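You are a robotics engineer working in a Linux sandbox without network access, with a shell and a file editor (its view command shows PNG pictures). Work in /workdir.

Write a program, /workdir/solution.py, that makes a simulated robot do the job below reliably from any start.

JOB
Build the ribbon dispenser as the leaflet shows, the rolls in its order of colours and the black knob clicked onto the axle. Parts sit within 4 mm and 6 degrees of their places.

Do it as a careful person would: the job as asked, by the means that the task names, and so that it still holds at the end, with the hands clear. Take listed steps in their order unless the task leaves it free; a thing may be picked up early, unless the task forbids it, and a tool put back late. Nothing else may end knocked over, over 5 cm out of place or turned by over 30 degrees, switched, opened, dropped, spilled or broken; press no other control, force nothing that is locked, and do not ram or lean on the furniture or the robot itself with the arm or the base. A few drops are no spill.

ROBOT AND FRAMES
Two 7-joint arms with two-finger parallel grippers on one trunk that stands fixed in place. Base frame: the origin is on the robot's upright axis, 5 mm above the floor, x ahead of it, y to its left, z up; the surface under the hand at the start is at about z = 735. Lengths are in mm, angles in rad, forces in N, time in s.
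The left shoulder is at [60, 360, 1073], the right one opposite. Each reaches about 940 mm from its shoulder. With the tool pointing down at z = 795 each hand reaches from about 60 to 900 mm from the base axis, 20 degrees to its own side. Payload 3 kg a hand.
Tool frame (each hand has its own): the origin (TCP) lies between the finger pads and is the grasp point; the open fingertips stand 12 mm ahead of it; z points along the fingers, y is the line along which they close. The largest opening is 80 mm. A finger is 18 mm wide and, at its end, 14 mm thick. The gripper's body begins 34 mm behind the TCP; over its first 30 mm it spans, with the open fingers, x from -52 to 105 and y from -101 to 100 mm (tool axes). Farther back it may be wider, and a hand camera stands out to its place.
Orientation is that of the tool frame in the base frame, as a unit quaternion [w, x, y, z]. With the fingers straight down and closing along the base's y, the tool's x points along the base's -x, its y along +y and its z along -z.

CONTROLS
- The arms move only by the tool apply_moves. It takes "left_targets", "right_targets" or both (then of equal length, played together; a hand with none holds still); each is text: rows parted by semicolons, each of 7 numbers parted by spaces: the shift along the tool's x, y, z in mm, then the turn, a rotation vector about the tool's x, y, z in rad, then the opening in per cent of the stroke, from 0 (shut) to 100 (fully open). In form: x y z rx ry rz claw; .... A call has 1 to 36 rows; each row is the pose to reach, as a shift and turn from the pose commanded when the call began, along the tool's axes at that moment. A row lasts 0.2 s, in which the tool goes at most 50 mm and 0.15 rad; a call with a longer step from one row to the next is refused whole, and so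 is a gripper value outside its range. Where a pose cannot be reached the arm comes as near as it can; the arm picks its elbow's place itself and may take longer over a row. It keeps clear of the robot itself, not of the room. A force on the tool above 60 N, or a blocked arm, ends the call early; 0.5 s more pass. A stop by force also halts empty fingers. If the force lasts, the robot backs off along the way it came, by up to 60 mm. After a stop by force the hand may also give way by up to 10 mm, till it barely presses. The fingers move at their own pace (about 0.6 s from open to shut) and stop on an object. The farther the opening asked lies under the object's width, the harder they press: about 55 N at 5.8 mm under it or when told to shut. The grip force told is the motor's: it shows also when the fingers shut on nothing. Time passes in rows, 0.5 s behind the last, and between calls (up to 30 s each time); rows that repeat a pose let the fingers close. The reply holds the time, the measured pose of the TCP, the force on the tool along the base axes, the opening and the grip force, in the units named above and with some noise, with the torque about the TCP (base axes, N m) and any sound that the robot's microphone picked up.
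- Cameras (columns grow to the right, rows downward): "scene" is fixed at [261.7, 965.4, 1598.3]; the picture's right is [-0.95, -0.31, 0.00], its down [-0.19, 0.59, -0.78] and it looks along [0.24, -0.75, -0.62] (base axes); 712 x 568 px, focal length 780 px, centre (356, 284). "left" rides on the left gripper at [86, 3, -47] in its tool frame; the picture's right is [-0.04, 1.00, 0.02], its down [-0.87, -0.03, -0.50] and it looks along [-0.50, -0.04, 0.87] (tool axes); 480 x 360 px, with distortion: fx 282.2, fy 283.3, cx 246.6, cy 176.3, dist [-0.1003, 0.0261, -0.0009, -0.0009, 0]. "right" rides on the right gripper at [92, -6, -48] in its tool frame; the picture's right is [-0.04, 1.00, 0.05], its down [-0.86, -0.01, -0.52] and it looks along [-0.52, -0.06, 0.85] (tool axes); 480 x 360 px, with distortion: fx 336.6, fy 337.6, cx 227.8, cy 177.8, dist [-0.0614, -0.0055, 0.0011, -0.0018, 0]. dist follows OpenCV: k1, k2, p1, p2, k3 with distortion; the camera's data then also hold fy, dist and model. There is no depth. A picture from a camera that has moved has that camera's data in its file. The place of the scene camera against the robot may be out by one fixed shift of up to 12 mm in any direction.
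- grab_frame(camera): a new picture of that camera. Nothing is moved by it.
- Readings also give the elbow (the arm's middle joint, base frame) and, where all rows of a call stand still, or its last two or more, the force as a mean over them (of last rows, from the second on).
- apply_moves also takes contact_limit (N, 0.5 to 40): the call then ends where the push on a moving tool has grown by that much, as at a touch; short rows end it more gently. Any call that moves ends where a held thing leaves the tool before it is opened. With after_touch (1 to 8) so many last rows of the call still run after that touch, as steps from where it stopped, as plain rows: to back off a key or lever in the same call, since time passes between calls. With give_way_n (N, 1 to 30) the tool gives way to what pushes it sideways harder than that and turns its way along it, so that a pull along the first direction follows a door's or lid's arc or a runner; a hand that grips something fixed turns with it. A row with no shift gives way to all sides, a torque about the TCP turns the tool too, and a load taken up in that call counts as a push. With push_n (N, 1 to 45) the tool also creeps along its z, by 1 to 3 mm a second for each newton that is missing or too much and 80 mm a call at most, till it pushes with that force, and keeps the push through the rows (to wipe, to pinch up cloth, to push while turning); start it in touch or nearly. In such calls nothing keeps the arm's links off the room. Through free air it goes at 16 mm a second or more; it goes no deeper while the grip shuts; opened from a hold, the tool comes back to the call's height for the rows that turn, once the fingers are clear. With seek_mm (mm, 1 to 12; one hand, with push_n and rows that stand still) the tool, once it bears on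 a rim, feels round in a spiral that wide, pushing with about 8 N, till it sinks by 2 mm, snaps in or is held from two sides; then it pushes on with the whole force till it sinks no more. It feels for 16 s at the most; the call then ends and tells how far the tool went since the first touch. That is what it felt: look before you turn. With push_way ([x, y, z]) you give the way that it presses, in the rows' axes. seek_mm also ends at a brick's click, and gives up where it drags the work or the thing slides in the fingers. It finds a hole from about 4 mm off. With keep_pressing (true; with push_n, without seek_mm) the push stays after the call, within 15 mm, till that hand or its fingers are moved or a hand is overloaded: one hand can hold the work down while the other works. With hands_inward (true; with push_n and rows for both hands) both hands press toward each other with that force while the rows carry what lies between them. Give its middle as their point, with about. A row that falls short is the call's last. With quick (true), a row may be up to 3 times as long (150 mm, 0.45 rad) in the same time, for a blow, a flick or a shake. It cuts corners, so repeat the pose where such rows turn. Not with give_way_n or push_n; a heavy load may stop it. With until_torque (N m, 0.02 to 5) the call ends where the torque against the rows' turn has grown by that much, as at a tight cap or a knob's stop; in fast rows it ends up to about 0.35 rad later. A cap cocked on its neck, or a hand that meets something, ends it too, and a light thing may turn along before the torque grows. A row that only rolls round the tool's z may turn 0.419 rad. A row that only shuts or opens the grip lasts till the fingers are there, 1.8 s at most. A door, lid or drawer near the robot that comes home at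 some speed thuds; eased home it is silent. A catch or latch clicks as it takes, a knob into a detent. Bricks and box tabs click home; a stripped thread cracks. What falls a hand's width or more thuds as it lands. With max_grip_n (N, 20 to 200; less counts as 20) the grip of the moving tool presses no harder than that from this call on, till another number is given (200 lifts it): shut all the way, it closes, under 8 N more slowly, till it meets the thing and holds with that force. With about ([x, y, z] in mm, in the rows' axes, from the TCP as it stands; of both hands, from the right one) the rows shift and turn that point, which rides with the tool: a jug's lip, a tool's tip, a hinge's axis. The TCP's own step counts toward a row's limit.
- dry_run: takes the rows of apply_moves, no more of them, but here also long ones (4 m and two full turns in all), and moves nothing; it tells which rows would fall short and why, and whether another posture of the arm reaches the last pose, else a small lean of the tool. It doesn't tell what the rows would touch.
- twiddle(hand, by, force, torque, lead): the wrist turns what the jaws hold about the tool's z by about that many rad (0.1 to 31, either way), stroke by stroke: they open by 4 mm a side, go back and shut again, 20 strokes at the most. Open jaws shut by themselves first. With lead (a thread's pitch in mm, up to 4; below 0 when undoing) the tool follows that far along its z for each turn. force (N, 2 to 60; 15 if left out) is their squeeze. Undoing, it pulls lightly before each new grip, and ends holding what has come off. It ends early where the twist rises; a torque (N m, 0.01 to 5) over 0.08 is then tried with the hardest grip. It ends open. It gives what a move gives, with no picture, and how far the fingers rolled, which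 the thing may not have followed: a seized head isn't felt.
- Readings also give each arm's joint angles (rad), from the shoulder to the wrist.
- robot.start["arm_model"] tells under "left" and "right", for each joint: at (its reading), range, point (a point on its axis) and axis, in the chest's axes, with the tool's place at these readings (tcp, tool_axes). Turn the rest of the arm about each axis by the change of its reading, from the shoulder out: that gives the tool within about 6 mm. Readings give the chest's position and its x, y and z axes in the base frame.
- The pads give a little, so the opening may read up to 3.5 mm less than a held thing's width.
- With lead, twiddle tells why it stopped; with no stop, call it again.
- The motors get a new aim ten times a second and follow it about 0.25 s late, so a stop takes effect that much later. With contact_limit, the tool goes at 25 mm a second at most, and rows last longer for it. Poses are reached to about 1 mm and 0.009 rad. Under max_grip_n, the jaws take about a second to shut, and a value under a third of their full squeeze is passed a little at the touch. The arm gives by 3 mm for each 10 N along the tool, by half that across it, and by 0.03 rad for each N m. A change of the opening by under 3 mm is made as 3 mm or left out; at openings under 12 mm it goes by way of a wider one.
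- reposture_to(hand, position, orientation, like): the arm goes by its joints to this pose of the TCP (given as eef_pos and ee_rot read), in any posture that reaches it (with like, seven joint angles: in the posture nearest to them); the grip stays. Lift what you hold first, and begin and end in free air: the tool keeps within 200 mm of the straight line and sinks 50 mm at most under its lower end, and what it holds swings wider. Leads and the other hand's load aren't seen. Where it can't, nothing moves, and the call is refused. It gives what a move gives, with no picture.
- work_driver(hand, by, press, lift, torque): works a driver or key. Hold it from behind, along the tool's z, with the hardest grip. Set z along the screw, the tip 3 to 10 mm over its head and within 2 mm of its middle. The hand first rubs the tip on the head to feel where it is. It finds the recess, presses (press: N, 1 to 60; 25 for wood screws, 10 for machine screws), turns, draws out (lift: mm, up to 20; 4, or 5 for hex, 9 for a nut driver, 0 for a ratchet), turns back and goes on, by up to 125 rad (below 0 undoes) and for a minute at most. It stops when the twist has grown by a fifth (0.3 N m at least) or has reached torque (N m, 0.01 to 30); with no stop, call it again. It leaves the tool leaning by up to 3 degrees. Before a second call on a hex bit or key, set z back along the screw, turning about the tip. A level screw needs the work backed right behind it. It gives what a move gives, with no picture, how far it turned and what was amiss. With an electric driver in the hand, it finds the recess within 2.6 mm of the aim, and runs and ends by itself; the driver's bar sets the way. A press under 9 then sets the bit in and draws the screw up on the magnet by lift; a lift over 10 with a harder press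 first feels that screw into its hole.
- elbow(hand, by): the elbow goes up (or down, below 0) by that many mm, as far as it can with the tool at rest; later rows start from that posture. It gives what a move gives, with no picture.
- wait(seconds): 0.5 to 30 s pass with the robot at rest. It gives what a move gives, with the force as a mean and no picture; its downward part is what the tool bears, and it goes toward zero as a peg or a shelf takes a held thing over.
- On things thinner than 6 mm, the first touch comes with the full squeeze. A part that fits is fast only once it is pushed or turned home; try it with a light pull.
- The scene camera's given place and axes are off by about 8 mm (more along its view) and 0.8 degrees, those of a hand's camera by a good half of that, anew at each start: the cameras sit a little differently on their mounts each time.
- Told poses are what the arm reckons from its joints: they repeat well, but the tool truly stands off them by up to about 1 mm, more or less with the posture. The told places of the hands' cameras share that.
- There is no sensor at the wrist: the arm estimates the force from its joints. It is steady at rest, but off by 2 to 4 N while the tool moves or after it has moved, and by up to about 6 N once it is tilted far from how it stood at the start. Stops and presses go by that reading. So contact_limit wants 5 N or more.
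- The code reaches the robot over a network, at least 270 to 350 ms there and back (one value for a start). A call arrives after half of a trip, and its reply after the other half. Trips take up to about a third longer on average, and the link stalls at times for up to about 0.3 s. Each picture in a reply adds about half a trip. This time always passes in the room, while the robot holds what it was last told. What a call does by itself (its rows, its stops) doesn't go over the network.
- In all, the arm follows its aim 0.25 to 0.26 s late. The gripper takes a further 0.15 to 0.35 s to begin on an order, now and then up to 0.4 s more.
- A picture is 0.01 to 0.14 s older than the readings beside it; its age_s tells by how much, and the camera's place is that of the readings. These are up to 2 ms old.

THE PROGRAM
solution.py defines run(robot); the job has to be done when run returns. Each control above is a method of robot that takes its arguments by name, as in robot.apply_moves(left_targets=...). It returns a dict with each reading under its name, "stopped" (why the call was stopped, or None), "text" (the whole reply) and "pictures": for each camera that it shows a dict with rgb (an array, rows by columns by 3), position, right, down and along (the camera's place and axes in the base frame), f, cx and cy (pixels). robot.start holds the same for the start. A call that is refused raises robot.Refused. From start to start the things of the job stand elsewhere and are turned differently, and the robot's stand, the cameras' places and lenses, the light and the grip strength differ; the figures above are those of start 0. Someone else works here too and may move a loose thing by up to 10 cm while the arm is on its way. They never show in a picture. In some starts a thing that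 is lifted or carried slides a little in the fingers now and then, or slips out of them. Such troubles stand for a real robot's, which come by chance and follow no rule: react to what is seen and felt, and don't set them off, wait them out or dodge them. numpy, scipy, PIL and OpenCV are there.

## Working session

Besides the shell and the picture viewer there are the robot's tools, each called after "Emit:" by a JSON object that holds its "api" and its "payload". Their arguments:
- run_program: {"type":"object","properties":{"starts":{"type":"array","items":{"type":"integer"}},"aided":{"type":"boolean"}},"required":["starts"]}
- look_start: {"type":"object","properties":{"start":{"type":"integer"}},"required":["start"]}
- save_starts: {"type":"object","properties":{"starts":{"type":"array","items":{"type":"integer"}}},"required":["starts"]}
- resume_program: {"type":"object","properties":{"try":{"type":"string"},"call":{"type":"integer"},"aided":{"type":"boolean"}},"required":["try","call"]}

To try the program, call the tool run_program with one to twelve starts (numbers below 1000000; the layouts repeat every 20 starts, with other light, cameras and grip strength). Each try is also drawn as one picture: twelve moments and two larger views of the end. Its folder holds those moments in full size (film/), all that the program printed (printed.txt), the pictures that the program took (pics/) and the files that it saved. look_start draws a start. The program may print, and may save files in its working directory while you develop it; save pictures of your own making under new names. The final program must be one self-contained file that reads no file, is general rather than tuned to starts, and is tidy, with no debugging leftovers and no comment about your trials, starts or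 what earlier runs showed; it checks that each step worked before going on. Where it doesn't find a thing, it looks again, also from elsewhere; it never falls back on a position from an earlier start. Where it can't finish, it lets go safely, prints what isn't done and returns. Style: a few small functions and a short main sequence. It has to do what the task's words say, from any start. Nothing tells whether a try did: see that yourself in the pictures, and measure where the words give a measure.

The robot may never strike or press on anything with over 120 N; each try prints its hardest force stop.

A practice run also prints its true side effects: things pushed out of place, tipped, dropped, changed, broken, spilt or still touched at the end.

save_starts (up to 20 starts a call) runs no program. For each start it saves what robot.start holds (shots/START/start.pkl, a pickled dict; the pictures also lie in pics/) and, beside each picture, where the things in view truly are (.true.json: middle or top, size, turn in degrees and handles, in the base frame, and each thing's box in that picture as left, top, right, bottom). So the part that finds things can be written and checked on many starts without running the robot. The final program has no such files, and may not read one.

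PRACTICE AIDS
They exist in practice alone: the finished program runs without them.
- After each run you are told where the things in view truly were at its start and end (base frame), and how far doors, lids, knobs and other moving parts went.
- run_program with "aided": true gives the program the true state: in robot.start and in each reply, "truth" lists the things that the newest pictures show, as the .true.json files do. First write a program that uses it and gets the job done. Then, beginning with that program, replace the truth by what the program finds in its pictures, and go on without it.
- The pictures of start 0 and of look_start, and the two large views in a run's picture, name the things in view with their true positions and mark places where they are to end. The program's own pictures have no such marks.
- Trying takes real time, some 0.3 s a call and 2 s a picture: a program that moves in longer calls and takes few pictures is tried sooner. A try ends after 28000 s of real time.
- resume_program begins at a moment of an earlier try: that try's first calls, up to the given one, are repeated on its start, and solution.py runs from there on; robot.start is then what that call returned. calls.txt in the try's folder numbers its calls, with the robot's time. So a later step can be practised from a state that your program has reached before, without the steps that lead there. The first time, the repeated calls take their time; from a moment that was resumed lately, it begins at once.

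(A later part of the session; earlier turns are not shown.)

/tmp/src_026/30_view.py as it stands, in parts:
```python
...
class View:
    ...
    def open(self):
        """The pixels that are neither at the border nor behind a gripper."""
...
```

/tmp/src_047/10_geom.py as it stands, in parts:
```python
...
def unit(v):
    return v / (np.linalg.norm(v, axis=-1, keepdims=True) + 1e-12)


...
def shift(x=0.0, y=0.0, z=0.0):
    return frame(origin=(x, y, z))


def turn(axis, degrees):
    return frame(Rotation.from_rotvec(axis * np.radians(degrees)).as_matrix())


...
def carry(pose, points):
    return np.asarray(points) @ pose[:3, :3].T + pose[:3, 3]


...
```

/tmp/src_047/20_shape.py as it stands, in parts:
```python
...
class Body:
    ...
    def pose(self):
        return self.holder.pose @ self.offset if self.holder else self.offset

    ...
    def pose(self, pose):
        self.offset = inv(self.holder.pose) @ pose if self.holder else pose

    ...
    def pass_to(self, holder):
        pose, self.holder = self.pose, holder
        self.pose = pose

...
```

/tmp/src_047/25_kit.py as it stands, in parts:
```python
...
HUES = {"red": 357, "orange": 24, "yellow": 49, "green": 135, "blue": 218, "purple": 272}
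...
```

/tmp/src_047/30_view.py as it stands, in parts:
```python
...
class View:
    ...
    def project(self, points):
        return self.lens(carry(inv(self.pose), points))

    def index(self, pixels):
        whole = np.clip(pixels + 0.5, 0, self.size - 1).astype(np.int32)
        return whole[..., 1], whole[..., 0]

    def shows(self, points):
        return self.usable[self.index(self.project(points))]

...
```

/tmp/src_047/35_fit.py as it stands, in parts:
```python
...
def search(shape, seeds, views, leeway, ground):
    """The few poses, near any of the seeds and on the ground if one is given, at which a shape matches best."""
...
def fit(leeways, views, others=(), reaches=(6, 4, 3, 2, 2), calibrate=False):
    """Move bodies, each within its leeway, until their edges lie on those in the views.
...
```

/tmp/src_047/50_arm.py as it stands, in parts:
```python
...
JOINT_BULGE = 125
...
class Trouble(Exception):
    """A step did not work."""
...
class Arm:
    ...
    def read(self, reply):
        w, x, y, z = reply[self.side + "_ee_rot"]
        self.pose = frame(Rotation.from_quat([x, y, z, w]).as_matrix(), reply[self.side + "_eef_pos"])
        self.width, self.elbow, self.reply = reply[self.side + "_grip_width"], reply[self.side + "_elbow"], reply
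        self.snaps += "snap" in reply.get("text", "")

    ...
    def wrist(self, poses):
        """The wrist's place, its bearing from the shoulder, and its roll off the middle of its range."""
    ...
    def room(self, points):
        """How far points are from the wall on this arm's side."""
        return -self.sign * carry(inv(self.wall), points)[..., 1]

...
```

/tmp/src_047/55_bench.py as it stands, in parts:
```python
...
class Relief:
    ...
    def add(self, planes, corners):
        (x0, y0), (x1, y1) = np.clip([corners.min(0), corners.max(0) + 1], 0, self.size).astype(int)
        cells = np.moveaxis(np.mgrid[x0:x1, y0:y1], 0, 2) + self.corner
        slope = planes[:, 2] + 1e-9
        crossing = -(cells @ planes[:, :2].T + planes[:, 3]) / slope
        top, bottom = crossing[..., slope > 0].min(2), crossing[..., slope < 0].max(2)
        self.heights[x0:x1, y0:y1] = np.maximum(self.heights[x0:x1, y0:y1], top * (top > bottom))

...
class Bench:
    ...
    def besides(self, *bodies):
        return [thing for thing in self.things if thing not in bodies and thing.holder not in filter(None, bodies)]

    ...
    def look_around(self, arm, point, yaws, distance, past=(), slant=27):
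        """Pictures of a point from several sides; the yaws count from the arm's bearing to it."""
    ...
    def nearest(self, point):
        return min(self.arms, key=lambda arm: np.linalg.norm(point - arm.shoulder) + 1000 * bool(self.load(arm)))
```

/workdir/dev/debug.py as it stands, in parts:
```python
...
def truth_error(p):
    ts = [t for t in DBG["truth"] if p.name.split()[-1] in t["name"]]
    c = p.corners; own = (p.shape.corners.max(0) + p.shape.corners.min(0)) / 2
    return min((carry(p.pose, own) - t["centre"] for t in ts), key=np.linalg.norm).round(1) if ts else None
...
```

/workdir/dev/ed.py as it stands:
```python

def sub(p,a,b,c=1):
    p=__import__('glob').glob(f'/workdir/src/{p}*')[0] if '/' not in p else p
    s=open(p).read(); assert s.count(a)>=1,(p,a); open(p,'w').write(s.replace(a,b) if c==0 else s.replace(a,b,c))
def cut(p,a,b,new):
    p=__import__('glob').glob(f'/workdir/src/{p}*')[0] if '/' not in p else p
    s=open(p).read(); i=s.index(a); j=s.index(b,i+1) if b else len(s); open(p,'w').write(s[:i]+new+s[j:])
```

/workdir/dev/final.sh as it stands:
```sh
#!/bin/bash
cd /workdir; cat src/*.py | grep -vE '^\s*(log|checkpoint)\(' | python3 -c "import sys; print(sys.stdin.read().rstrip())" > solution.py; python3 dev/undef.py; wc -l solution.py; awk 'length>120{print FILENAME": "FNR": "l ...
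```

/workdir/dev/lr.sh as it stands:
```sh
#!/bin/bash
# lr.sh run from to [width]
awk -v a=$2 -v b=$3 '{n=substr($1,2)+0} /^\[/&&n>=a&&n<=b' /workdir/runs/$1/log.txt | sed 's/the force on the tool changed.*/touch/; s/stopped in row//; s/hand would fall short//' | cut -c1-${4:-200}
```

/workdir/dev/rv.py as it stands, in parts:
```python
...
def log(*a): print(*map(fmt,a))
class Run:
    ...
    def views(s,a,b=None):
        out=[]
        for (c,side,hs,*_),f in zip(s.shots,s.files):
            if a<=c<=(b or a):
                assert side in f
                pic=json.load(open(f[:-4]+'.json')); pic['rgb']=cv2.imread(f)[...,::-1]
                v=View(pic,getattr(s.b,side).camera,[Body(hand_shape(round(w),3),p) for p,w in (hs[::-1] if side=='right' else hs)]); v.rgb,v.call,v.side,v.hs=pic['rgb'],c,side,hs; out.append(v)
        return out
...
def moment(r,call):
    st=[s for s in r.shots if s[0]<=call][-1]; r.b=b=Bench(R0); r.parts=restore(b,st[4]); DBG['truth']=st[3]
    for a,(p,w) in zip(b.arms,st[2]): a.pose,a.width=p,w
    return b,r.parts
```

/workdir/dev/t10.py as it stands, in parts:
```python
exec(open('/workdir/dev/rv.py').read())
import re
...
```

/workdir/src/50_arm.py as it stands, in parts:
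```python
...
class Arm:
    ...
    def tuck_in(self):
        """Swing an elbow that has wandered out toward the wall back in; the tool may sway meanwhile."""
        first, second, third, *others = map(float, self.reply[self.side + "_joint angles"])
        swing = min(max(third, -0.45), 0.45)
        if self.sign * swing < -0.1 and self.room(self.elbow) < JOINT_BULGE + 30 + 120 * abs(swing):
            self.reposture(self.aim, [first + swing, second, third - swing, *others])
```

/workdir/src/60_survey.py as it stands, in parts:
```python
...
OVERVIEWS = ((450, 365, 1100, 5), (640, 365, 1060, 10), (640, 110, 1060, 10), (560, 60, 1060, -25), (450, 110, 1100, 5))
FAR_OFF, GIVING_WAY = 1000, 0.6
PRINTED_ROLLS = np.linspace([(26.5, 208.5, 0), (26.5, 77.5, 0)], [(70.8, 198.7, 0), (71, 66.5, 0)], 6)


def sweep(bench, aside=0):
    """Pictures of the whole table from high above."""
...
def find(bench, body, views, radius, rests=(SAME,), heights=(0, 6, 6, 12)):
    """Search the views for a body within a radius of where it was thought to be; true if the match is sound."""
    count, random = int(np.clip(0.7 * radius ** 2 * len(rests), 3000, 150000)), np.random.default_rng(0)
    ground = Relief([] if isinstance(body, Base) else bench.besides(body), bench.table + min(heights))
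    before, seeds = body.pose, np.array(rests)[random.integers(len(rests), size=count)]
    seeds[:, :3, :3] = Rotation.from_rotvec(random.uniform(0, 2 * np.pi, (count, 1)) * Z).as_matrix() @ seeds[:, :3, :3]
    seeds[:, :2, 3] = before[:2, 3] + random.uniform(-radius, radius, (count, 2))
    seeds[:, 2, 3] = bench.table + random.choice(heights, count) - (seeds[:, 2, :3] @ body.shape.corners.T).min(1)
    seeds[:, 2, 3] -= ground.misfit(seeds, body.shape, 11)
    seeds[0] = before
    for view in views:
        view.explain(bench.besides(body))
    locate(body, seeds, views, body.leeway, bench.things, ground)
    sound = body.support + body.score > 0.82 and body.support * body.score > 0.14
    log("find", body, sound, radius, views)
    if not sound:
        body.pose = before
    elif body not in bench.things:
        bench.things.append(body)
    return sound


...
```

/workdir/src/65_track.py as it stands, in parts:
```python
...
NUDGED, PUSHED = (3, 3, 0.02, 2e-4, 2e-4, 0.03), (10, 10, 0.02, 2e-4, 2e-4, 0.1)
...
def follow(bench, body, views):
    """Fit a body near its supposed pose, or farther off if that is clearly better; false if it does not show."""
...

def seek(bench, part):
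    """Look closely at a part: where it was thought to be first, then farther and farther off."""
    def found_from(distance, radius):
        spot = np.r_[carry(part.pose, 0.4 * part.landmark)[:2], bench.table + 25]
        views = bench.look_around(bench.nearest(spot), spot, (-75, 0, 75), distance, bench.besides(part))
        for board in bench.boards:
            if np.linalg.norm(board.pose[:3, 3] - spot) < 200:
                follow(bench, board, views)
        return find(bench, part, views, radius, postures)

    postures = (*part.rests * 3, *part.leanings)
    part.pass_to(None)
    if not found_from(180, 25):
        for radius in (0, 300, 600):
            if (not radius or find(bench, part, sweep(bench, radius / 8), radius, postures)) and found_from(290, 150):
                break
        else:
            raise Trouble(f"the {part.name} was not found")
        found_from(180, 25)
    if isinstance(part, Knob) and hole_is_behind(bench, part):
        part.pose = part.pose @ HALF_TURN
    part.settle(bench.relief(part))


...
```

```bash
cd /workdir && dev/lr.sh 047_start160 250 420 200 | grep -v "follow b"; dev/lr.sh 047_start148 530 640 200 | grep -v "follow b"
```

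```text
[251 540s] check right cheek s0.48 e[ 0.5 -0.1  0.1] 0.91 [-0.3 -0.1  0.1 -0.1 -0.2 -0.3] [0.86, 0.79, 0.79, 0.76, 0.46, 0.45, 0.39]
[254 549s] checkpoint
[263 561s] find blue roll s1.00 e[ 0.5 -0.1  0.4] True 25 0.42 [648.5 273.9 765.4] [-0.06  1.   -0.03]
[263 561s] plan blue roll w46 l(649,274,769 y-87 l-17 d510 r-47)>l(616,-71,772 y-95 l-17 d597 r-25)
[267 574s] pick blue roll s1.08 e[0.  0.5 0.4] (0.81 0.28)
[275 589s] grip blue roll s1.21 e[ 1.  -0.1  0.5] [ 0.  -0.1 -0.   0.  -0.   0. ] 1 45.50
[277 594s] sight base s0.97 e[0.5 0.1 0.1] [-0.7  0.   0.   0.  -0.  -0. ]
[278 597s]    at [-0.6  0.6 27.9 -0.1 -0.2 -0.1]
[280 600s] in [ 0.6 -0.2  0.3 -0.1 -0.2 -0.1] base s0.97 e[0.9 0.2 0.1]
[291 619s] check blue roll s0.38 e[-0.3 -0.2  1.1] 0.89 [ 1.1 -0.4  1.4  0.  -1.4 -1.1] [0.87, 0.89, 0.89, 0.86, 0.45, 0.38, 0.3]
[294 629s] checkpoint
[303 641s] find red roll s0.40 e[ 0.8 -0.9  2.9] False 25 0.06 [645.8 321.1 767.9] [-0.1  -0.98 -0.15]
[312 661s] find red roll s1.09 e[-0.6 -0.   1.5] False 150 0.09 [644.4 322.  766.5] [ 0.06 -1.    0.01]
[338 706s] find red roll s1.09 e[-0.5 -0.7  1.4] False 300 0.10 [644.5 321.3 766.4] [ 0.04 -1.    0.03]
[362 750s] find red roll s1.06 e[-0.5 -0.3  1. ] False 600 0.11 [644.5 321.7 766. ] [ 0.06 -1.    0.  ]
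[362 750s] TROUBLE the red roll was not found
[376 778s] find base s0.92 e[ 0.4 -0.  -0.1] True 25 0.51 [621.7 -10.7 735.2] [-0.09 -1.   -0.  ]
[387 799s] find red roll s1.07 e[-0.3  0.6  0.8] True 25 0.13 [644.7 322.6 765.8] [ 0.08 -1.   -0.02]
[390 812s] checkpoint
[390 812s] plan red roll w46 l(645,323,769 y-85 l11 d514 r-28)>l(618,-47,772 y85 l10 d595 r159)
[393 816s]    follow red roll s0.99 e[-0.   0.8  0.8] 0.90 [-0.1  0.4 -0.  -0.   0.   0.2]
[393 816s] pick red roll s0.99 e[-0.   0.8  0.8] (0.37 0.40)
[402 836s]    follow red roll s0.85 e[ 0.4 -0.6  0.9] 0.86 [-0.5 -0.  -1.2 -0.   1.5 -0. ]
[402 836s] grip red roll s0.85 e[ 0.5 -0.  -0.2] [-0.5 -0.  -1.2 -0.   1.5 -0. ] 1 45.50
[407 844s]    follow red roll s0.84 e[ 0.4 -0.2  0.5] 0.86 [ 0.  -0.1 -0.5  0.1  1.8  0.1]
[410 853s] grip2 red roll s0.84 e[ 0.3 -0.   0. ] [-0.5 -0.2 -0.9 -0.   1.8  0.1]
[412 856s] sight base s0.87 e[ 0.7 -0.1  0.1] [ 0.1  0.3 -0.   0.   0.   0.1]
[413 859s]    at [ 1.  -0.4 28.4  0.2  0.1 -0.3]
[415 862s] in [-0.4  0.3  0.9  0.3  0.1 -0.5] base s0.84 e[ 0.4 -0.   0.1]
[531 1070s] find axle s1.00 e[-0.3 -0.5 -0.3] True 25 0.64 [ 769.7 -325.5  754.7] [-0.87 -0.5   0.04]
[531 1070s] plan axle w21 r(689,-372,763 y30 l-23 d500 r-0)>r(660,-55,786 y-255 l-25 d582 r52)
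[535 1080s]    follow axle s0.79 e[-1.7 -2.   0.6] 0.69 [ 2.   0.6 -0.2  0.  -0.  -0.3]
[535 1080s] pick axle s0.79 e[-1.7 -2.   0.6] (2.04 0.26)
[547 1100s]    follow axle s0.41 e[ 0.7 -2.1  0.9] 0 [-28.4   0.1 -64.    0.1 -18.   -0. ]
[547 1100s] grip axle s0.41 e[ 0.7 -2.1  0.9] [ 0.  0. -0.  0.  0.  0.] 1 20.30
[556 1118s] sight base s0.82 e[0.  0.1 0.1] [ 0.3 -0.3 -0.  -0.   0.   0.1]
[556 1118s]    follow axle s0.45 e[ 1.3 -2.3  4.3] 0.62 [-3.6 -0.4  0.3  0.   0.9  0.2]
[556 1118s] grip axle s0.45 e[-0.4  1.   4.7] [-3.6 -0.4  0.3 -0.   0.9  0.2] 3 20.30
[560 1129s]    at [197.2  -0.6   0.2  -0.2   0.3  -0.2]
[563 1132s] in [185.7  -0.2   0.3  -0.1   0.2  -0.3] base s0.58 e[-0.1 -0.6  0.1]
[565 1137s]    at [197.4   0.5   1.7  -0.1   0.1  -0.2]
[568 1140s] in [185.2  -1.1   3.6  -0.1   0.2  -0.3] base s0.57 e[-0.1 -0.4  0.1]
[569 1144s] TROUBLE the axle did not go in
[585 1167s] find base s0.82 e[ 0.1 -0.3 -0.3] True 25 0.32 [624.5  72.8 747.4] [ 0.27 -0.96 -0.  ]
[589 1178s] checkpoint
[589 1178s] plan axle w20 r(681,-365,938 y0 l-0 d537 r-44)>r(655,-36,788 y-255 l-24 d585 r50)
[594 1186s]    follow axle s0.67 e[-1.1  1.9 18.2] 0 [  66.2   -0.3 -113.2   -0.1  -69.8    0.2]
[594 1186s] grip axle s0.67 e[-1.1  1.9 18.2] [ 0.  -0.1  0.   0.   0.   0. ] 1 20.30
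[602 1203s] sight base s0.82 e[-0.  -0.   0.1] [-0.3 -0.1 -0.  -0.   0.   0.1]
[602 1203s]    follow axle s0.54 e[-0.9  1.8 11.6] 0.55 [ 0.8 -0.1 -9.3 -0.  -5.2  0. ]
[602 1203s] grip axle s0.54 e[-0.9  0.9  2.4] [ 0.8 -0.1 -9.3 -0.  -5.2  0. ] 3 20.30
[602 1203s] plan axle w20 r(705,-215,788 y-255 l-24 d590 r64)>r(655,-36,788 y-255 l-29 d585 r54)
[608 1220s]    follow axle s0.54 e[-0.4  0.2  2.7] 0 [83.6 -0.2 11.6 -0.   2.  -0.1]
[608 1220s] grip axle s0.54 e[-0.4  0.2  2.7] [ 0. -0.  0.  0. -0. -0.] 1 20.30
[616 1237s] sight base s0.82 e[-0.1  0.   0.1] [-0.1 -0.1 -0.  -0.   0.  -0. ]
[616 1237s]    follow axle s0.69 e[-1.   0.6  1.8] 0.69 [-0.3 -0.1 -1.8  0.  -2.   0.1]
[616 1237s] grip axle s0.69 e[-1.   1.   0.2] [-0.3 -0.1 -1.8  0.  -2.   0.1] 3 20.30
[620 1248s]    at [197.8  -0.9   1.3   0.1   0.1   0. ]
[623 1251s] in [172.7   0.3  -0.2   0.2  -0.    0.1] base s0.80 e[-0.3 -0.   0.1]
[626 1266s]    at [32.2 -0.2  0.3  0.2 -0.   0.1]
[629 1268s] in [14.5  0.4  0.3  0.2  0.   0.1] base s0.80 e[-0.3 -0.3  0.1]
[635 1284s] backed [0.74 0.51 0.33]
```

```bash
cd /workdir && cat src/30_view.py; grep -n "HUES" -A4 src/20_shape.py src/25_kit.py | head -40; grep -n "def roll_shape" -A14 src/25_kit.py; grep -h "find .* roll" runs/047_start160/log.txt | cut -c1-90
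```

```text
# ---------------------------------------------------------------- pictures

DIRECTIONS = 12


def ramp(value, low, high):
    return np.clip((value - low) / (high - low), 0, 1)


def blur(image, sigma):
    return cv2.GaussianBlur(image, (0, 0), sigma)


def direction_of(run):
    return np.rint(np.arctan2(run[..., 1], run[..., 0]) * (DIRECTIONS / np.pi)).astype(int) % DIRECTIONS


def hue_match(hue, name):
    return np.abs((hue - HUES[name] + 180) % 360 - 180)


def neutral_colour(rgb, earlier):
    """The colour in which this picture shows grey things; it is sought near that of the earlier pictures."""
    pixels = cv2.resize(rgb, (80, 60), interpolation=cv2.INTER_AREA).reshape(-1, 3) + 1.0
    pixels = pixels[pixels.sum(1) > 0.6 * np.percentile(pixels.sum(1), 95)]
    colour = np.median(earlier, axis=0) if earlier else np.full(3, 170.0)
    for limit in (0.12,) if earlier else (0.35, 0.15, 0.1):
        grey = pixels[np.ptp(np.log(pixels / colour), axis=1) < limit]
        colour = np.median(grey, axis=0) if len(grey) > 300 else colour
    return colour


def told_pose(picture):
    axes = np.transpose([picture["right"], picture["down"], picture["along"]])
    return frame(Rotation.from_matrix(axes).as_matrix(), picture["position"])


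class View:
    """One picture of a hand camera, with its lens and its pose."""

    def __init__(self, picture, camera, hands):
        self.told, self.camera, self.hands, self.sway = told_pose(picture), camera, hands, np.zeros(6)
        self.focal = (picture["f"], picture.get("fy", picture["f"]))
        self.centre = (picture["cx"], picture["cy"])
        self.distortion = [float(k) for k in picture.get("dist", [0] * 5)]
        camera.greys.append(neutral_colour(picture["rgb"], camera.greys))
        self.image = blur((picture["rgb"] / camera.greys[-1]).astype(np.float32), 0.7)
        self.size = np.array(self.image.shape[1::-1])
        self.explained = np.zeros((DIRECTIONS, *self.image.shape[:2]), bool)

    @property
    def pose(self):
        return self.told @ twist(self.camera.error) @ twist(self.sway)

    def lens(self, local):
        """Pixels of points given in the camera's frame."""
        depth = np.maximum(local[..., 2], 1)
        x, y = local[..., 0] / depth, local[..., 1] / depth
        k1, k2, p1, p2, k3 = self.distortion
        r = np.minimum(x * x + y * y, 1.8)
        gain = 1 + r * (k1 + r * (k2 + r * k3)) + np.clip(2 * (p1 * y + p2 * x), -0.1, 0.1)
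        return np.stack([(x * gain + p2 * r) * self.focal[0] + self.centre[0],
                         (y * gain + p1 * r) * self.focal[1] + self.centre[1]], axis=-1)

    def project(self, points):
        return self.lens(carry(inv(self.pose), points))

    def index(self, pixels):
        whole = np.clip(pixels + 0.5, 0, self.size - 1).astype(np.int32)
        return whole[..., 1], whole[..., 0]

    def shows(self, points):
        return self.usable[self.index(self.project(points))]

    def visible(self, body, others):
        """The edge points of a body that nothing hides, and their edge rows."""
        eye = self.pose[:3, 3]
        local, seen = outline(body.shape.edges, carry(inv(body.pose), eye))
        points = carry(body.pose, local)
        seen = seen & self.shows(points)
        for other in {body, *others, *self.hands[1:]}:
            seen[seen] = ~other.hides(eye, points[seen] + 2.5 * unit(eye - points[seen]) * (other is not body))
        return points[seen], body.shape.edges[seen]

    def explain(self, bodies):
        """Note which edges belong to known bodies, so that a search passes them over."""
        marks = np.zeros(self.explained.shape, np.uint8)
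        for body in bodies:
            points, edges = self.visible(body, bodies)
            pixels = self.project(points)
            run = self.project(points + edges[:, 3:6] @ body.pose[:3, :3].T) - pixels
            marks[((direction_of(run) + np.c_[-1:2]) % DIRECTIONS, *self.index(pixels))] = 1
        self.explained = np.array([cv2.dilate(layer, np.ones((3, 3))) > 0 for layer in marks])

    def usable(self):
        """The pixels that are neither at the border nor behind a gripper."""
        grid = np.mgrid[1.5:self.size[0]:4, 1.5:self.size[1]:4].T
        matrix = np.array([[self.focal[0], 0, self.centre[0]], [0, self.focal[1], self.centre[1]], [0, 0, 1]])
        flat = cv2.undistortPoints(grid.reshape(-1, 1, 2), matrix, np.array(self.distortion))[:, 0]
        far = carry(self.pose, 200 * np.c_[flat, np.ones(len(flat))])
        clear = ~self.hands[0].hides(self.pose[:3, 3], far).reshape(grid.shape[:2])
        return np.pad(clear[1:-1, 1:-1], 1).repeat(4, 0).repeat(4, 1)

    def contrast(self):
        """Brightness and two colour differences, against the brightness nearby."""
        mix = np.float32([[0.33, 0.34, 0.33], [1.2, 0, -1.2], [-0.6, 1.2, -0.6]])
        return self.image @ mix.T / np.sqrt(blur(self.image.mean(2), 8) + 0.05)[..., None]

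    def edge_maps(self):
        """How much each pixel looks like an edge of each direction, with wide and with narrow leeway."""
        dy, dx = np.gradient(blur(self.contrast, 0.7), axis=(0, 1))
        tensor = ((dx + 1j * dy) ** 2).sum(2)
        strength, angle = np.sqrt(np.abs(tensor)), np.angle(tensor) / 2
        strength = ramp(strength, 0.006, 0.04) * (strength / (cv2.dilate(strength, np.ones((3, 3))) + 1e-6)) ** 2
        maps = [np.float32(strength * np.sin(angle - k * np.pi / DIRECTIONS) ** 12) for k in range(DIRECTIONS)]
        return [np.float16([blur(cv2.dilate(m, np.ones((size, size))), size / 4) for m in maps]) for size in (7, 3)]

    def materials(self):
        """How much each pixel looks like wood, plain grey, black, steel and each ribbon."""
        hue, saturation, value = cv2.split(cv2.cvtColor(self.image + 0.02, cv2.COLOR_RGB2HSV))
        plain = ramp(saturation, 0.3, 0.15)
        maps = [ramp(saturation, 0.17, 0.33) * ramp(np.abs(hue - 31), 28, 17), plain * ramp(value, 0.25, 0.45),
                ramp(value, 0.6, 0.35) * ramp(saturation, 0.45, 0.28), ramp(saturation, 0.4, 0.15)]
        for name in HUES:
            leeway = 9 if name in ("red", "orange", "yellow") else 20
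            maps.append(ramp(hue_match(hue, name), 2 * leeway, leeway) * ramp(saturation * leeway ** 0.5, 1.5, 2.2))
        return np.float16(maps)

    def find_edges(self, pixels, along, outward, materials, reach):
        """For each pixel the offset to the likeliest edge across it, and how clear that edge is."""
        offsets = np.arange(-reach - 1, reach + 1.1, 0.5)
        grid = pixels[:, None] + offsets[:, None] * outward[:, None]
        profile = sum(cv2.remap(self.contrast, np.float32(grid + k * along[:, None]), None, cv2.INTER_CUBIC)
                      for k in (-1.5, 0, 1.5)) / 3
        change = profile[:, 2:] - profile[:, :-2]
        slope = np.linalg.norm(change, axis=2)
        change[materials == STEEL] = np.maximum(change[materials == STEEL], 0)
        for material, mix in ((STEEL, (0.6, 1, 0)), (BLACK, (1, 1, 0)), (PLAIN, (-1, 0.25, 0))):
            slope[materials == material] = np.maximum(change[materials == material] @ mix, 0)
        inner, offsets = slope[:, 1:-1], offsets[2:-2]
        peaks = (inner >= slope[:, :-2]) & (inner > slope[:, 2:])
        best = np.argmax(peaks * np.sqrt(inner) * np.exp(-(offsets / reach) ** 2), axis=1)
        rows = np.arange(len(best))
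        before, at, after = slope[rows, best], slope[rows, best + 1], slope[rows, best + 2]
        fine = 0.25 * (before - after) / np.minimum(before - 2 * at + after, -1e-9)
        glow = 0.45 * (materials == PLAIN)
        return offsets[best] + np.clip(fine, -0.5, 0.5) - glow, ramp(at, 0.008, 0.035) * peaks[rows, best]


class Camera:
    """What is known of one hand's camera: its told pose on the hand, the error of that, its colour cast."""

    def __init__(self, mount):
        self.mount, self.error, self.greys = mount, np.zeros(6), []


src/25_kit.py:4:HUES = {"red": 357, "orange": 24, "yellow": 49, "green": 135, "blue": 218, "purple": 272}
src/25_kit.py-5-PITCH, SLOT_X, AXLE_Z, FLOOR_Z, BOARD_Z, CHEEK_HEIGHT = 26.07, 85.8, 36.2, 9.0, 5.4, 72.0
src/25_kit.py-6-SHEET = shift(y=-96, z=4.7) @ turn(X, 61.2)
src/25_kit.py-7-BOTH = (-1, 1)
src/25_kit.py-8-FINGERTIP = 12.0
65:def roll_shape(colour):
66-    ring = [carry(turn(X, angle), Z) for angle in range(0, 360, 45)]
67-    ribbon = [np.r_[24 * out + 4 * e * X, out, RIBBON + colour] for out in ring for e in BOTH]
68-    faces = [np.r_[16 * out + 10 * e * X, e * X, RIBBON + colour] for out in ring[::2] for e in BOTH]
69-    flanges = [cylinder(X, x - 0.8, x + 0.8, 25, material=PLAIN) for x in (-9.1, 9.1)]
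70-    return Shape([cylinder(X, -9, 9, 23.8)] + flanges, bore(0 * X, X, 10, 8.9), ribbon + faces)
71-
72-
73-def axle_shape():
74-    solids = [cylinder(X, -105, 90, 4, ((4, 2.2), (0, 0)), STEEL), cylinder(X, 90, 105, 11, ((0, 0), (1.5, 1.5)))]
75-    return Shape(solids, (), spots(np.linspace(-98, 82, 9), [0], [0], 0 * Z, STEEL)
76-                 + spots((95, 100), (-5, 5), [0], 0 * Z, WOOD))
77-
78-
79-def knob_shape():
[103 202s] find purple roll s1.17 e[0.3 0.  1.6] True 230 0.35 [639.3 200.  764.6] [ 0.02 
[103 202s] find orange roll s1.01 e[ 0.2 -0.   1.5] True 230 0.37 [540.2 291.  766.5] [ 0.
[103 202s] find yellow roll s1.05 e[ 0.1 -1.2  1.4] True 230 0.35 [537.1 338.8 766.4] [-0.
[103 202s] find green roll s1.08 e[ 0.4 -0.1  1.4] True 230 0.32 [543.4 242.9 766.4] [-0.0
[103 202s] find red roll s1.07 e[-0.2 -0.4  1.3] False 230 0.11 [644.8 321.6 766.3] [-0.06
[103 202s] find blue roll s0.97 e[0.3 0.2 1.1] True 230 0.35 [648.3 274.2 766.1] [ 0.07 -1
[117 248s] find red roll s0.93 e[ 0.8 -1.8 -0.1] False 230 0.13 [645.8 320.2 764.9] [ 0.04
[263 561s] find blue roll s1.00 e[ 0.5 -0.1  0.4] True 25 0.42 [648.5 273.9 765.4] [-0.06 
[303 641s] find red roll s0.40 e[ 0.8 -0.9  2.9] False 25 0.06 [645.8 321.1 767.9] [-0.1  
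[312 661s] find red roll s1.09 e[-0.6 -0.   1.5] False 150 0.09 [644.4 322.  766.5] [ 0.06
[338 706s] find red roll s1.09 e[-0.5 -0.7  1.4] False 300 0.10 [644.5 321.3 766.4] [ 0.04
[362 750s] find red roll s1.06 e[-0.5 -0.3  1. ] False 600 0.11 [644.5 321.7 766. ] [ 0.06
[387 799s] find red roll s1.07 e[-0.3  0.6  0.8] True 25 0.13 [644.7 322.6 765.8] [ 0.08 -
[438 903s] find green roll s0.94 e[ 0.2 -0.2  1. ] True 25 0.36 [543.2 242.8 766. ] [-0.05
[485 999s] find yellow roll s1.11 e[ 0.4 -0.4  1.4] True 25 0.39 [536.4 339.6 766.4] [-0.0
[530 1089s] find orange roll s0.94 e[ 0.7 -0.1  1.2] True 25 0.42 [539.7 290.9 766.2] [-0.
[566 1161s] find purple roll s1.21 e[ 0.5 -0.1  1.1] True 25 0.38 [643.5 199.9 764.1] [-0.
```

```bash
cd /workdir && cat > /tmp/h1.py <<'E'
exec(open('/workdir/dev/rv.py').read())
import re
seen=set(); rows=[]
for d in sorted(glob.glob('/workdir/runs/0[1-4]*_start*'))[::-1]:
    n=d.split('/')[-1]; k=int(n.split('start')[1])
    if k in seen: continue
    try:
        L=open(d+'/log.txt').read(); c=int(re.search(r'\[(\d+) \d+s\] find \w+ roll .* 230 ',L).group(1)); r=Run(n); vs=r.views(c-10,c)[-3:]
    except Exception as e: continue
    seen.add(k); out=[]
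    for name in HUES:
        p=[q for q in r.parts if q.name==name+' roll'][0]
        if p not in r.b.things:
            b,parts=moment(r,max(r.shots[-1][0]-1,0)); 
            m=re.search(r'find %s roll .* \[\s*([\d.]+)\s+([\d.]+)\s+([\d.]+)\s*\] \['%name,L); p.holder=None; p.pose=shift(*map(float,m.groups()))@turn(Z,90)
        px=[]
        for v in vs:
            s=p.shape.spots; P=carry(p.pose,s[:,:3]); N=s[:,3:6]@p.pose[:3,:3].T; ok=(unit(v.pose[:3,3]-P)*N).sum(1)>.4; ok&=v.shows(P)&(P[:,2]>p.pose[2,3])
            px+=list(cv2.cvtColor(v.image+.02,cv2.COLOR_RGB2HSV)[v.index(v.project(P[ok]))])
        px=np.array(px); h=np.median((px[:,0]-HUES[name]+180)%360-180); out.append((h,np.median(px[:,1])))
    rows.append(out); print(k,' '.join(f'{h:5.0f}/{s:.2f}' for h,s in out),flush=True)
rows=np.array(rows); print(rows.mean(0).T,rows.std(0).T,rows.min(0).T,rows.max(0).T,sep='\n')
E
python3 /tmp/h1.py 2>&1 | tail -75
```

```text
165     5/0.73     1/0.78    -1/0.79     6/0.54     6/0.66    -8/0.57
164     3/0.65     0/0.73     0/0.72     6/0.49     5/0.64    -8/0.56
162     3/0.74     3/0.81    -1/0.83     2/0.55     5/0.69    -7/0.58
161    -3/0.72    -4/0.71    -4/0.76     0/0.57     3/0.62   -11/0.59
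160    12/0.66    11/0.43   -12/0.16    16/0.01    56/0.01   122/0.45
148     1/0.78    -1/0.81    -4/0.87     2/0.58     6/0.70    -9/0.63
159    -0/0.76     1/0.82    -2/0.85     2/0.57     4/0.72   -10/0.62
154     0/0.71     0/0.74    -3/0.80     3/0.55     4/0.67   -10/0.60
151     1/0.68     1/0.72    -2/0.74     3/0.50     4/0.64    -9/0.55
146    10/0.79     5/0.85     3/0.88     9/0.55     9/0.70    -5/0.60
132     3/0.70     1/0.80    -2/0.80     4/0.55     6/0.67    -9/0.55
156     3/0.67     2/0.75     1/0.73     6/0.52     5/0.66   -10/0.54
150     5/0.71     2/0.79    -0/0.79     5/0.51     6/0.68    -7/0.58
149     6/0.66     4/0.67    -0/0.71     9/0.45     7/0.62    -8/0.53
143    -3/0.68    -3/0.68    -1/0.69     1/0.51     4/0.59   -12/0.56
137     9/0.72     4/0.78     1/0.80     9/0.53     8/0.67    -6/0.57
204     8/0.73     5/0.84     5/0.78     3/0.51     6/0.65    -4/0.55
201    -0/0.69    -1/0.72    -1/0.76     2/0.52     4/0.70   -12/0.58
138    -1/0.66     1/0.66    -1/0.67     2/0.49     3/0.64   -11/0.55
136     1/0.71     1/0.81     1/0.86     1/0.57     3/0.71   -10/0.58
135     6/0.78     4/0.82     2/0.85     4/0.58     6/0.67    -9/0.59
142    -1/0.71    -1/0.74    -4/0.77     3/0.50     6/0.70   -10/0.58
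139     6/0.68     3/0.69    -1/0.70     2/0.44     5/0.57    -3/0.50
134    -2/0.73     5/0.67    -5/0.77    -1/0.53     4/0.66    -7/0.57
133     9/0.76     6/0.80     2/0.84     8/0.53     7/0.69    -6/0.59
128     6/0.76     2/0.83    -0/0.85     7/0.58     7/0.69    -7/0.60
125    -2/0.71    -2/0.69    -4/0.73     1/0.50     3/0.63   -10/0.54
131     8/0.70     4/0.74     1/0.72    11/0.46     8/0.60    -7/0.54
130     5/0.74     1/0.80    -2/0.84     4/0.54     7/0.69    -7/0.58
127    -3/0.68    -2/0.68    -5/0.75     0/0.48     4/0.66   -10/0.53
122     0/0.72     3/0.78    -0/0.78     4/0.60     4/0.65   -11/0.60
121    -1/0.73    -1/0.75    -2/0.75     1/0.52     4/0.61   -10/0.58
119     7/0.73     3/0.72    -3/0.81    -8/0.49     4/0.57     7/0.50
109     5/0.70     3/0.75    -0/0.78     5/0.51     5/0.66    -8/0.52
108    -2/0.72    -2/0.72    -3/0.75     3/0.53     4/0.68   -11/0.57
103    -5/0.68    -4/0.68    -3/0.68    -2/0.48     3/0.64   -10/0.53
100    11/0.72     6/0.79     3/0.78    11/0.56     8/0.64    -7/0.55
7     2/0.72     2/0.78    -2/0.81    -2/0.50     4/0.64    -7/0.58
4     5/0.71     3/0.77     1/0.79     5/0.54     5/0.63    -8/0.54
32     8/0.74     5/0.78     0/0.79     9/0.49     8/0.65    -8/0.57
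22     0/0.64     1/0.65    -2/0.66     4/0.49     5/0.61   -10/0.51
18    -6/0.70    -3/0.67    -4/0.71    -3/0.49     1/0.67   -12/0.57
14    -0/0.71     1/0.70    -2/0.74    -3/0.54     2/0.63    -8/0.55
19     2/0.71     1/0.79    -2/0.81     3/0.55     5/0.67    -6/0.59
17    -1/0.67    -1/0.74    -2/0.77    -1/0.52     2/0.65   -10/0.54
16    -2/0.70    -2/0.72    -3/0.78    -1/0.54     2/0.69   -11/0.58
15     6/0.71     4/0.74     1/0.71     8/0.50     7/0.64    -9/0.55
13     3/0.68     2/0.74    -1/0.77     4/0.50     6/0.67    -8/0.56
5     1/0.76    -1/0.82    -3/0.84     1/0.59     3/0.72    -9/0.61
12     1/0.70     1/0.79    -4/0.83    -0/0.52     6/0.66    -8/0.58
11     9/0.72     5/0.78     2/0.80    10/0.59     7/0.64    -6/0.57
10    -2/0.76    -2/0.78    -4/0.86    -2/0.56     3/0.71    -9/0.59
1     1/0.69    -0/0.79    -2/0.79     1/0.56     5/0.65    -8/0.58
9    -3/0.65    -1/0.65    -4/0.68     0/0.49     3/0.63   -10/0.55
8     3/0.76    -0/0.83    -2/0.87     5/0.58     7/0.69    -8/0.61
2     1/0.74     2/0.83    -2/0.88     2/0.59     5/0.73    -9/0.61
6     4/0.77     1/0.85    -0/0.89     3/0.56     6/0.73    -7/0.61
3     7/0.70     1/0.72     0/0.69    11/0.48     9/0.64    -8/0.56
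0     9/0.74     5/0.78     1/0.77     8/0.52     7/0.62    -6/0.55
[[ 2.66  1.4  -1.33  3.47  5.89 -6.  ]
 [ 0.71  0.75  0.77  0.52  0.65  0.57]]
[[ 4.19  2.8   2.54  4.21  6.89 16.98]
 [ 0.03  0.07  0.1   0.08  0.09  0.03]]
[[ -5.79  -3.98 -12.26  -7.7    1.06 -11.88]
 [  0.64   0.43   0.16   0.01   0.01   0.45]]
[[ 12.04  10.52   4.85  16.25  56.46 121.54]
 [  0.79   0.85   0.89   0.6    0.73   0.63]]
```

```bash
cd /workdir && python3 - <<'E'
exec(open('/workdir/dev/ed.py').read())
sub('25','{"red": 357, "orange": 24, "yellow": 49, "green": 135, "blue": 218, "purple": 272}','{"red": 0, "orange": 25, "yellow": 48, "green": 138, "blue": 222, "purple": 267}')
sub('30','leeway = 9 if name in ("red", "orange", "yellow") else 20','leeway = {"red": 11.5, "orange": 9, "yellow": 9}.get(name, 20)')
sub('50','''        if self.sign * swing < -0.1 and self.room(self.elbow) < JOINT_BULGE + 30 + 120 * abs(swing):
''','''        ahead = unit((self.wrist(self.pose)[0] - self.shoulder) * [1, 1, 0])
        outward = self.sign * np.cross(ahead, self.elbow - self.shoulder)[2] > 0
        if outward and abs(swing) > 0.1 and self.room(self.elbow) < JOINT_BULGE + 30 + 120 * abs(swing):
''')
E
cat > /tmp/c3.py <<'E'
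exec(open('/workdir/dev/rv.py').read())
import re
def log(*a): pass
for n in sys.argv[1:]:
    r=Run(n); out=[]
    for m in re.finditer(r'\[(\d+) \d+s\] find ([a-z ]+) s([\d.]+) e\[(.*?)\] (True|False) (25|150) ([\d.]+)',open(r.dir+'/log.txt').read()):
        c=int(m.group(1)); b,parts=moment(r,c); p=[q for q in [b.base,*parts] if q.name==m.group(2)][0]
        if p is b.base: continue
        vs=r.views([s[0] for s in r.shots if s[0]<=c][-3],c)
        for bd in b.boards:
            if np.linalg.norm(bd.pose[:3,3]-p.pose[:3,3])<200: fit({bd:np.diag(NUDGED)},vs,b.things)
        ok=find(b,p,vs,int(m.group(6)),(*p.rests*3,*p.leanings)); e0=np.linalg.norm(np.array(m.group(4).split(),float)); e=np.linalg.norm(truth_error(p))
        flag=(str(ok)!=m.group(5)) or (ok and e>max(2.2,e0+.7)) or 'red' in p.name
        if flag: print(n,c,p.name,'was',m.group(5),m.group(3),m.group(7),f'{e0:.1f} now',ok,f'{p.support:.2f} {p.score:.2f} {e:.1f}',flush=True)
        out.append(flag)
    print(n,len(out),'finds',flush=True)
E
(python3 /tmp/c3.py 047_start160 047_start148 047_start162 046_start146 045_start143 042_start138 > /tmp/o0.txt 2>&1 & python3 /tmp/c3.py 047_start161 047_start164 047_start165 046_start159 042_start135 042_start204 > /tmp/o1.txt 2>&1; wait); cat /tmp/o0.txt /tmp/o1.txt
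```

```text
047_start160 303 red roll was False 0.40 0.06 3.1 now True 1.07 0.39 1.2
047_start160 312 red roll was False 1.09 0.09 1.6 now True 1.10 0.39 1.6
047_start160 387 red roll was True 1.07 0.13 1.0 now False 0.43 0.00 61.2
047_start160 16 finds
047_start148 356 red roll was True 0.93 0.47 1.1 now True 0.92 0.50 1.3
047_start148 14 finds
047_start162 324 red roll was True 1.05 0.34 0.7 now True 1.03 0.44 0.7
047_start162 14 finds
046_start146 296 red roll was True 1.06 0.31 1.5 now True 1.06 0.45 1.4
046_start146 626 knob was False 0.44 0.33 8.4 now True 0.53 0.40 2.7
046_start146 16 finds
045_start143 262 red roll was True 0.88 0.30 2.9 now True 0.88 0.43 2.9
045_start143 13 finds
042_start138 191 left cheek was False 0.64 0.00 493.6 now True 0.59 0.31 495.5
042_start138 200 left cheek was False 0.64 0.00 432.2 now True 0.59 0.42 647.8
042_start138 318 left cheek was True 0.58 0.38 1034.8 now True 0.55 0.38 1038.7
042_start138 394 left cheek was True 0.54 0.37 1033.0 now True 0.50 0.38 1034.6
042_start138 470 left cheek was True 0.54 0.38 1033.0 now True 0.52 0.37 1036.3
042_start138 10 finds
047_start161 206 left cheek was False 0.39 0.29 16.6 now True 0.96 0.64 1.3
047_start161 262 left cheek was False 0.45 0.19 26.3 now True 0.97 0.65 1.3
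047_start161 281 left cheek was False 0.43 0.33 19.3 now True 0.83 0.53 11.3
047_start161 303 left cheek was False 0.44 0.33 20.4 now True 0.90 0.62 1.3
047_start161 322 left cheek was False 0.47 0.26 17.2 now True 0.93 0.62 1.3
047_start161 370 left cheek was False 0.50 0.28 13.5 now True 0.65 0.55 2.2
047_start161 390 left cheek was False 0.44 0.28 17.9 now True 0.73 0.48 7.0
047_start161 689 red roll was True 1.00 0.44 0.3 now True 1.00 0.49 0.3
047_start161 29 finds
047_start164 239 red roll was True 1.00 0.30 0.4 now True 1.00 0.45 0.4
047_start164 13 finds
047_start165 290 red roll was True 1.06 0.34 0.8 now True 1.05 0.47 0.4
047_start165 13 finds
046_start159 350 red roll was True 1.10 0.43 0.1 now True 1.09 0.46 0.1
046_start159 14 finds
042_start135 318 red roll was True 1.11 0.42 0.4 now True 1.07 0.48 0.3
042_start135 12 finds
042_start204 238 red roll was True 1.01 0.36 1.2 now True 0.99 0.45 1.2
042_start204 13 finds
```

```bash
cd /workdir && cat > /tmp/c4.py <<'E'
import glob,re,numpy as np,collections
D=collections.defaultdict(lambda:([],[]))
for f in sorted(glob.glob('/workdir/runs/0[2-4]*_start*/log.txt')):
    for m in re.finditer(r'\[(\d+) \d+s\] find ([a-z ]+) s([\d.]+) e\[(.*?)\] (True|False) (\d+) ([\d.]+)',open(f).read()):
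        e=np.linalg.norm(np.array(m.group(4).split(),float)); s,c=float(m.group(3)),float(m.group(7))
        if m.group(5)=='True': D[m.group(2).split()[-1],m.group(6)][int(e>6)].append((round(s+c,2),f.split('/')[-2][:3]+'_'+f.split('start')[1].split('/')[0],m.group(1),round(e)))
for k,(g,b) in sorted(D.items()):
    print(k,len(g),'good pct',np.percentile([x[0] for x in g],[0,2,10,50]).round(2) if g else '', 'bad',sorted(b)[::-1][:7])
E
python3 /tmp/c4.py | cut -c1-330
```

```text
('axle', '230') 58 good pct [1.21 1.24 1.26 1.36] bad []
('axle', '25') 87 good pct [1.17 1.22 1.27 1.36] bad []
('base', '150') 2 good pct [1.6  1.6  1.61 1.64] bad []
('base', '25') 132 good pct [0.99 1.09 1.12 1.58] bad [(0.93, '025_17', '379', 19)]
('cheek', '150') 1 good pct [1.33 1.33 1.33 1.33] bad [(0.95, '042_138', '259', 1049), (0.88, '047_161', '313', 18), (0.85, '047_161', '380', 18), (0.84, '047_161', '196', 12), (0.83, '047_161', '272', 16)]
('cheek', '230') 116 good pct [1.22 1.27 1.3  1.39] bad []
('cheek', '25') 119 good pct [1.3  1.33 1.36 1.43] bad [(0.96, '042_138', '318', 1035), (0.93, '042_138', '420', 1035), (0.93, '042_138', '344', 1053), (0.92, '042_138', '470', 1033), (0.92, '042_138', '268', 1036), (0.91, '042_138', '394', 1033), (0.84, '047_161', '412', 18)]
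('cheek', '600') 0 good pct  bad [(1.15, '042_138', '250', 1044)]
('knob', '150') 2 good pct [1.27 1.27 1.29 1.36] bad [(0.86, '040_128', '645', 152)]
('knob', '230') 57 good pct [0.93 1.   1.15 1.51] bad []
('knob', '25') 119 good pct [0.97 1.26 1.32 1.44] bad []
('rail', '230') 58 good pct [1.12 1.12 1.47 1.62] bad []
('rail', '25') 79 good pct [1.36 1.43 1.59 1.7 ] bad []
('roll', '150') 2 good pct [1.3  1.31 1.33 1.46] bad []
('roll', '230') 347 good pct [1.16 1.19 1.29 1.41] bad []
('roll', '25') 348 good pct [1.07 1.21 1.29 1.44] bad []
```

```bash
cd /workdir && python3 - <<'E'
exec(open('/workdir/dev/ed.py').read())
cut('65','def seek(bench, part):','    if isinstance(part, Knob) and hole_is_behind','''def seek(bench, part):
    """Look closely at a part: where it was thought to be first, then farther and farther off while in doubt."""
    def certain_from(distance, radius):
        spot = np.r_[carry(part.pose, 0.4 * part.landmark)[:2], bench.table + 25]
        views = bench.look_around(bench.nearest(spot), spot, (-75, 0, 75), distance, bench.besides(part))
        for board in bench.boards:
            if np.linalg.norm(board.pose[:3, 3] - spot) < 200:
                follow(bench, board, views)
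        matches.append((find(bench, part, views, radius, postures) * (part.support + part.score), part.pose))
        return matches[-1][0] > CERTAIN

    postures, matches = (*part.rests * 3, *part.leanings), []
    part.pass_to(None)
    if not certain_from(180, 25):
        for radius in (0, 300, 600):
            if (not radius or find(bench, part, sweep(bench, radius / 8), radius, postures)) and certain_from(290, 150):
                break
        merit, part.pose = max(matches, key=lambda match: match[0])
        if not merit:
            raise Trouble(f"the {part.name} was not found")
        certain_from(180, 25)
''')
sub('60','FAR_OFF, GIVING_WAY = 1000, 0.6\n','FAR_OFF, GIVING_WAY = 1000, 0.6\nLIKELY, CERTAIN = 0.82, 1.06\n')
sub('60','body.support + body.score > 0.82','body.support + body.score > LIKELY')
E
sed -n '/^def seek/,/^def hole/p' src/65_track.py; dev/final.sh; dev/mk.sh
```

```text
def seek(bench, part):
    """Look closely at a part: where it was thought to be first, then farther and farther off while in doubt."""
    def certain_from(distance, radius):
        spot = np.r_[carry(part.pose, 0.4 * part.landmark)[:2], bench.table + 25]
        views = bench.look_around(bench.nearest(spot), spot, (-75, 0, 75), distance, bench.besides(part))
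        for board in bench.boards:
            if np.linalg.norm(board.pose[:3, 3] - spot) < 200:
                follow(bench, board, views)
        matches.append((find(bench, part, views, radius, postures) * (part.support + part.score), part.pose))
        return matches[-1][0] > CERTAIN

    postures, matches = (*part.rests * 3, *part.leanings), []
    part.pass_to(None)
    if not certain_from(180, 25):
        for radius in (0, 300, 600):
            if (not radius or find(bench, part, sweep(bench, radius / 8), radius, postures)) and certain_from(290, 150):
                break
        merit, part.pose = max(matches, key=lambda match: match[0])
        if not merit:
            raise Trouble(f"the {part.name} was not found")
        certain_from(180, 25)
    if isinstance(part, Knob) and hole_is_behind(bench, part):
        part.pose = part.pose @ HALF_TURN
    part.settle(bench.relief(part))


def hole_is_behind(bench, knob):
1979 lines
1979 solution.py
2100 lines
```

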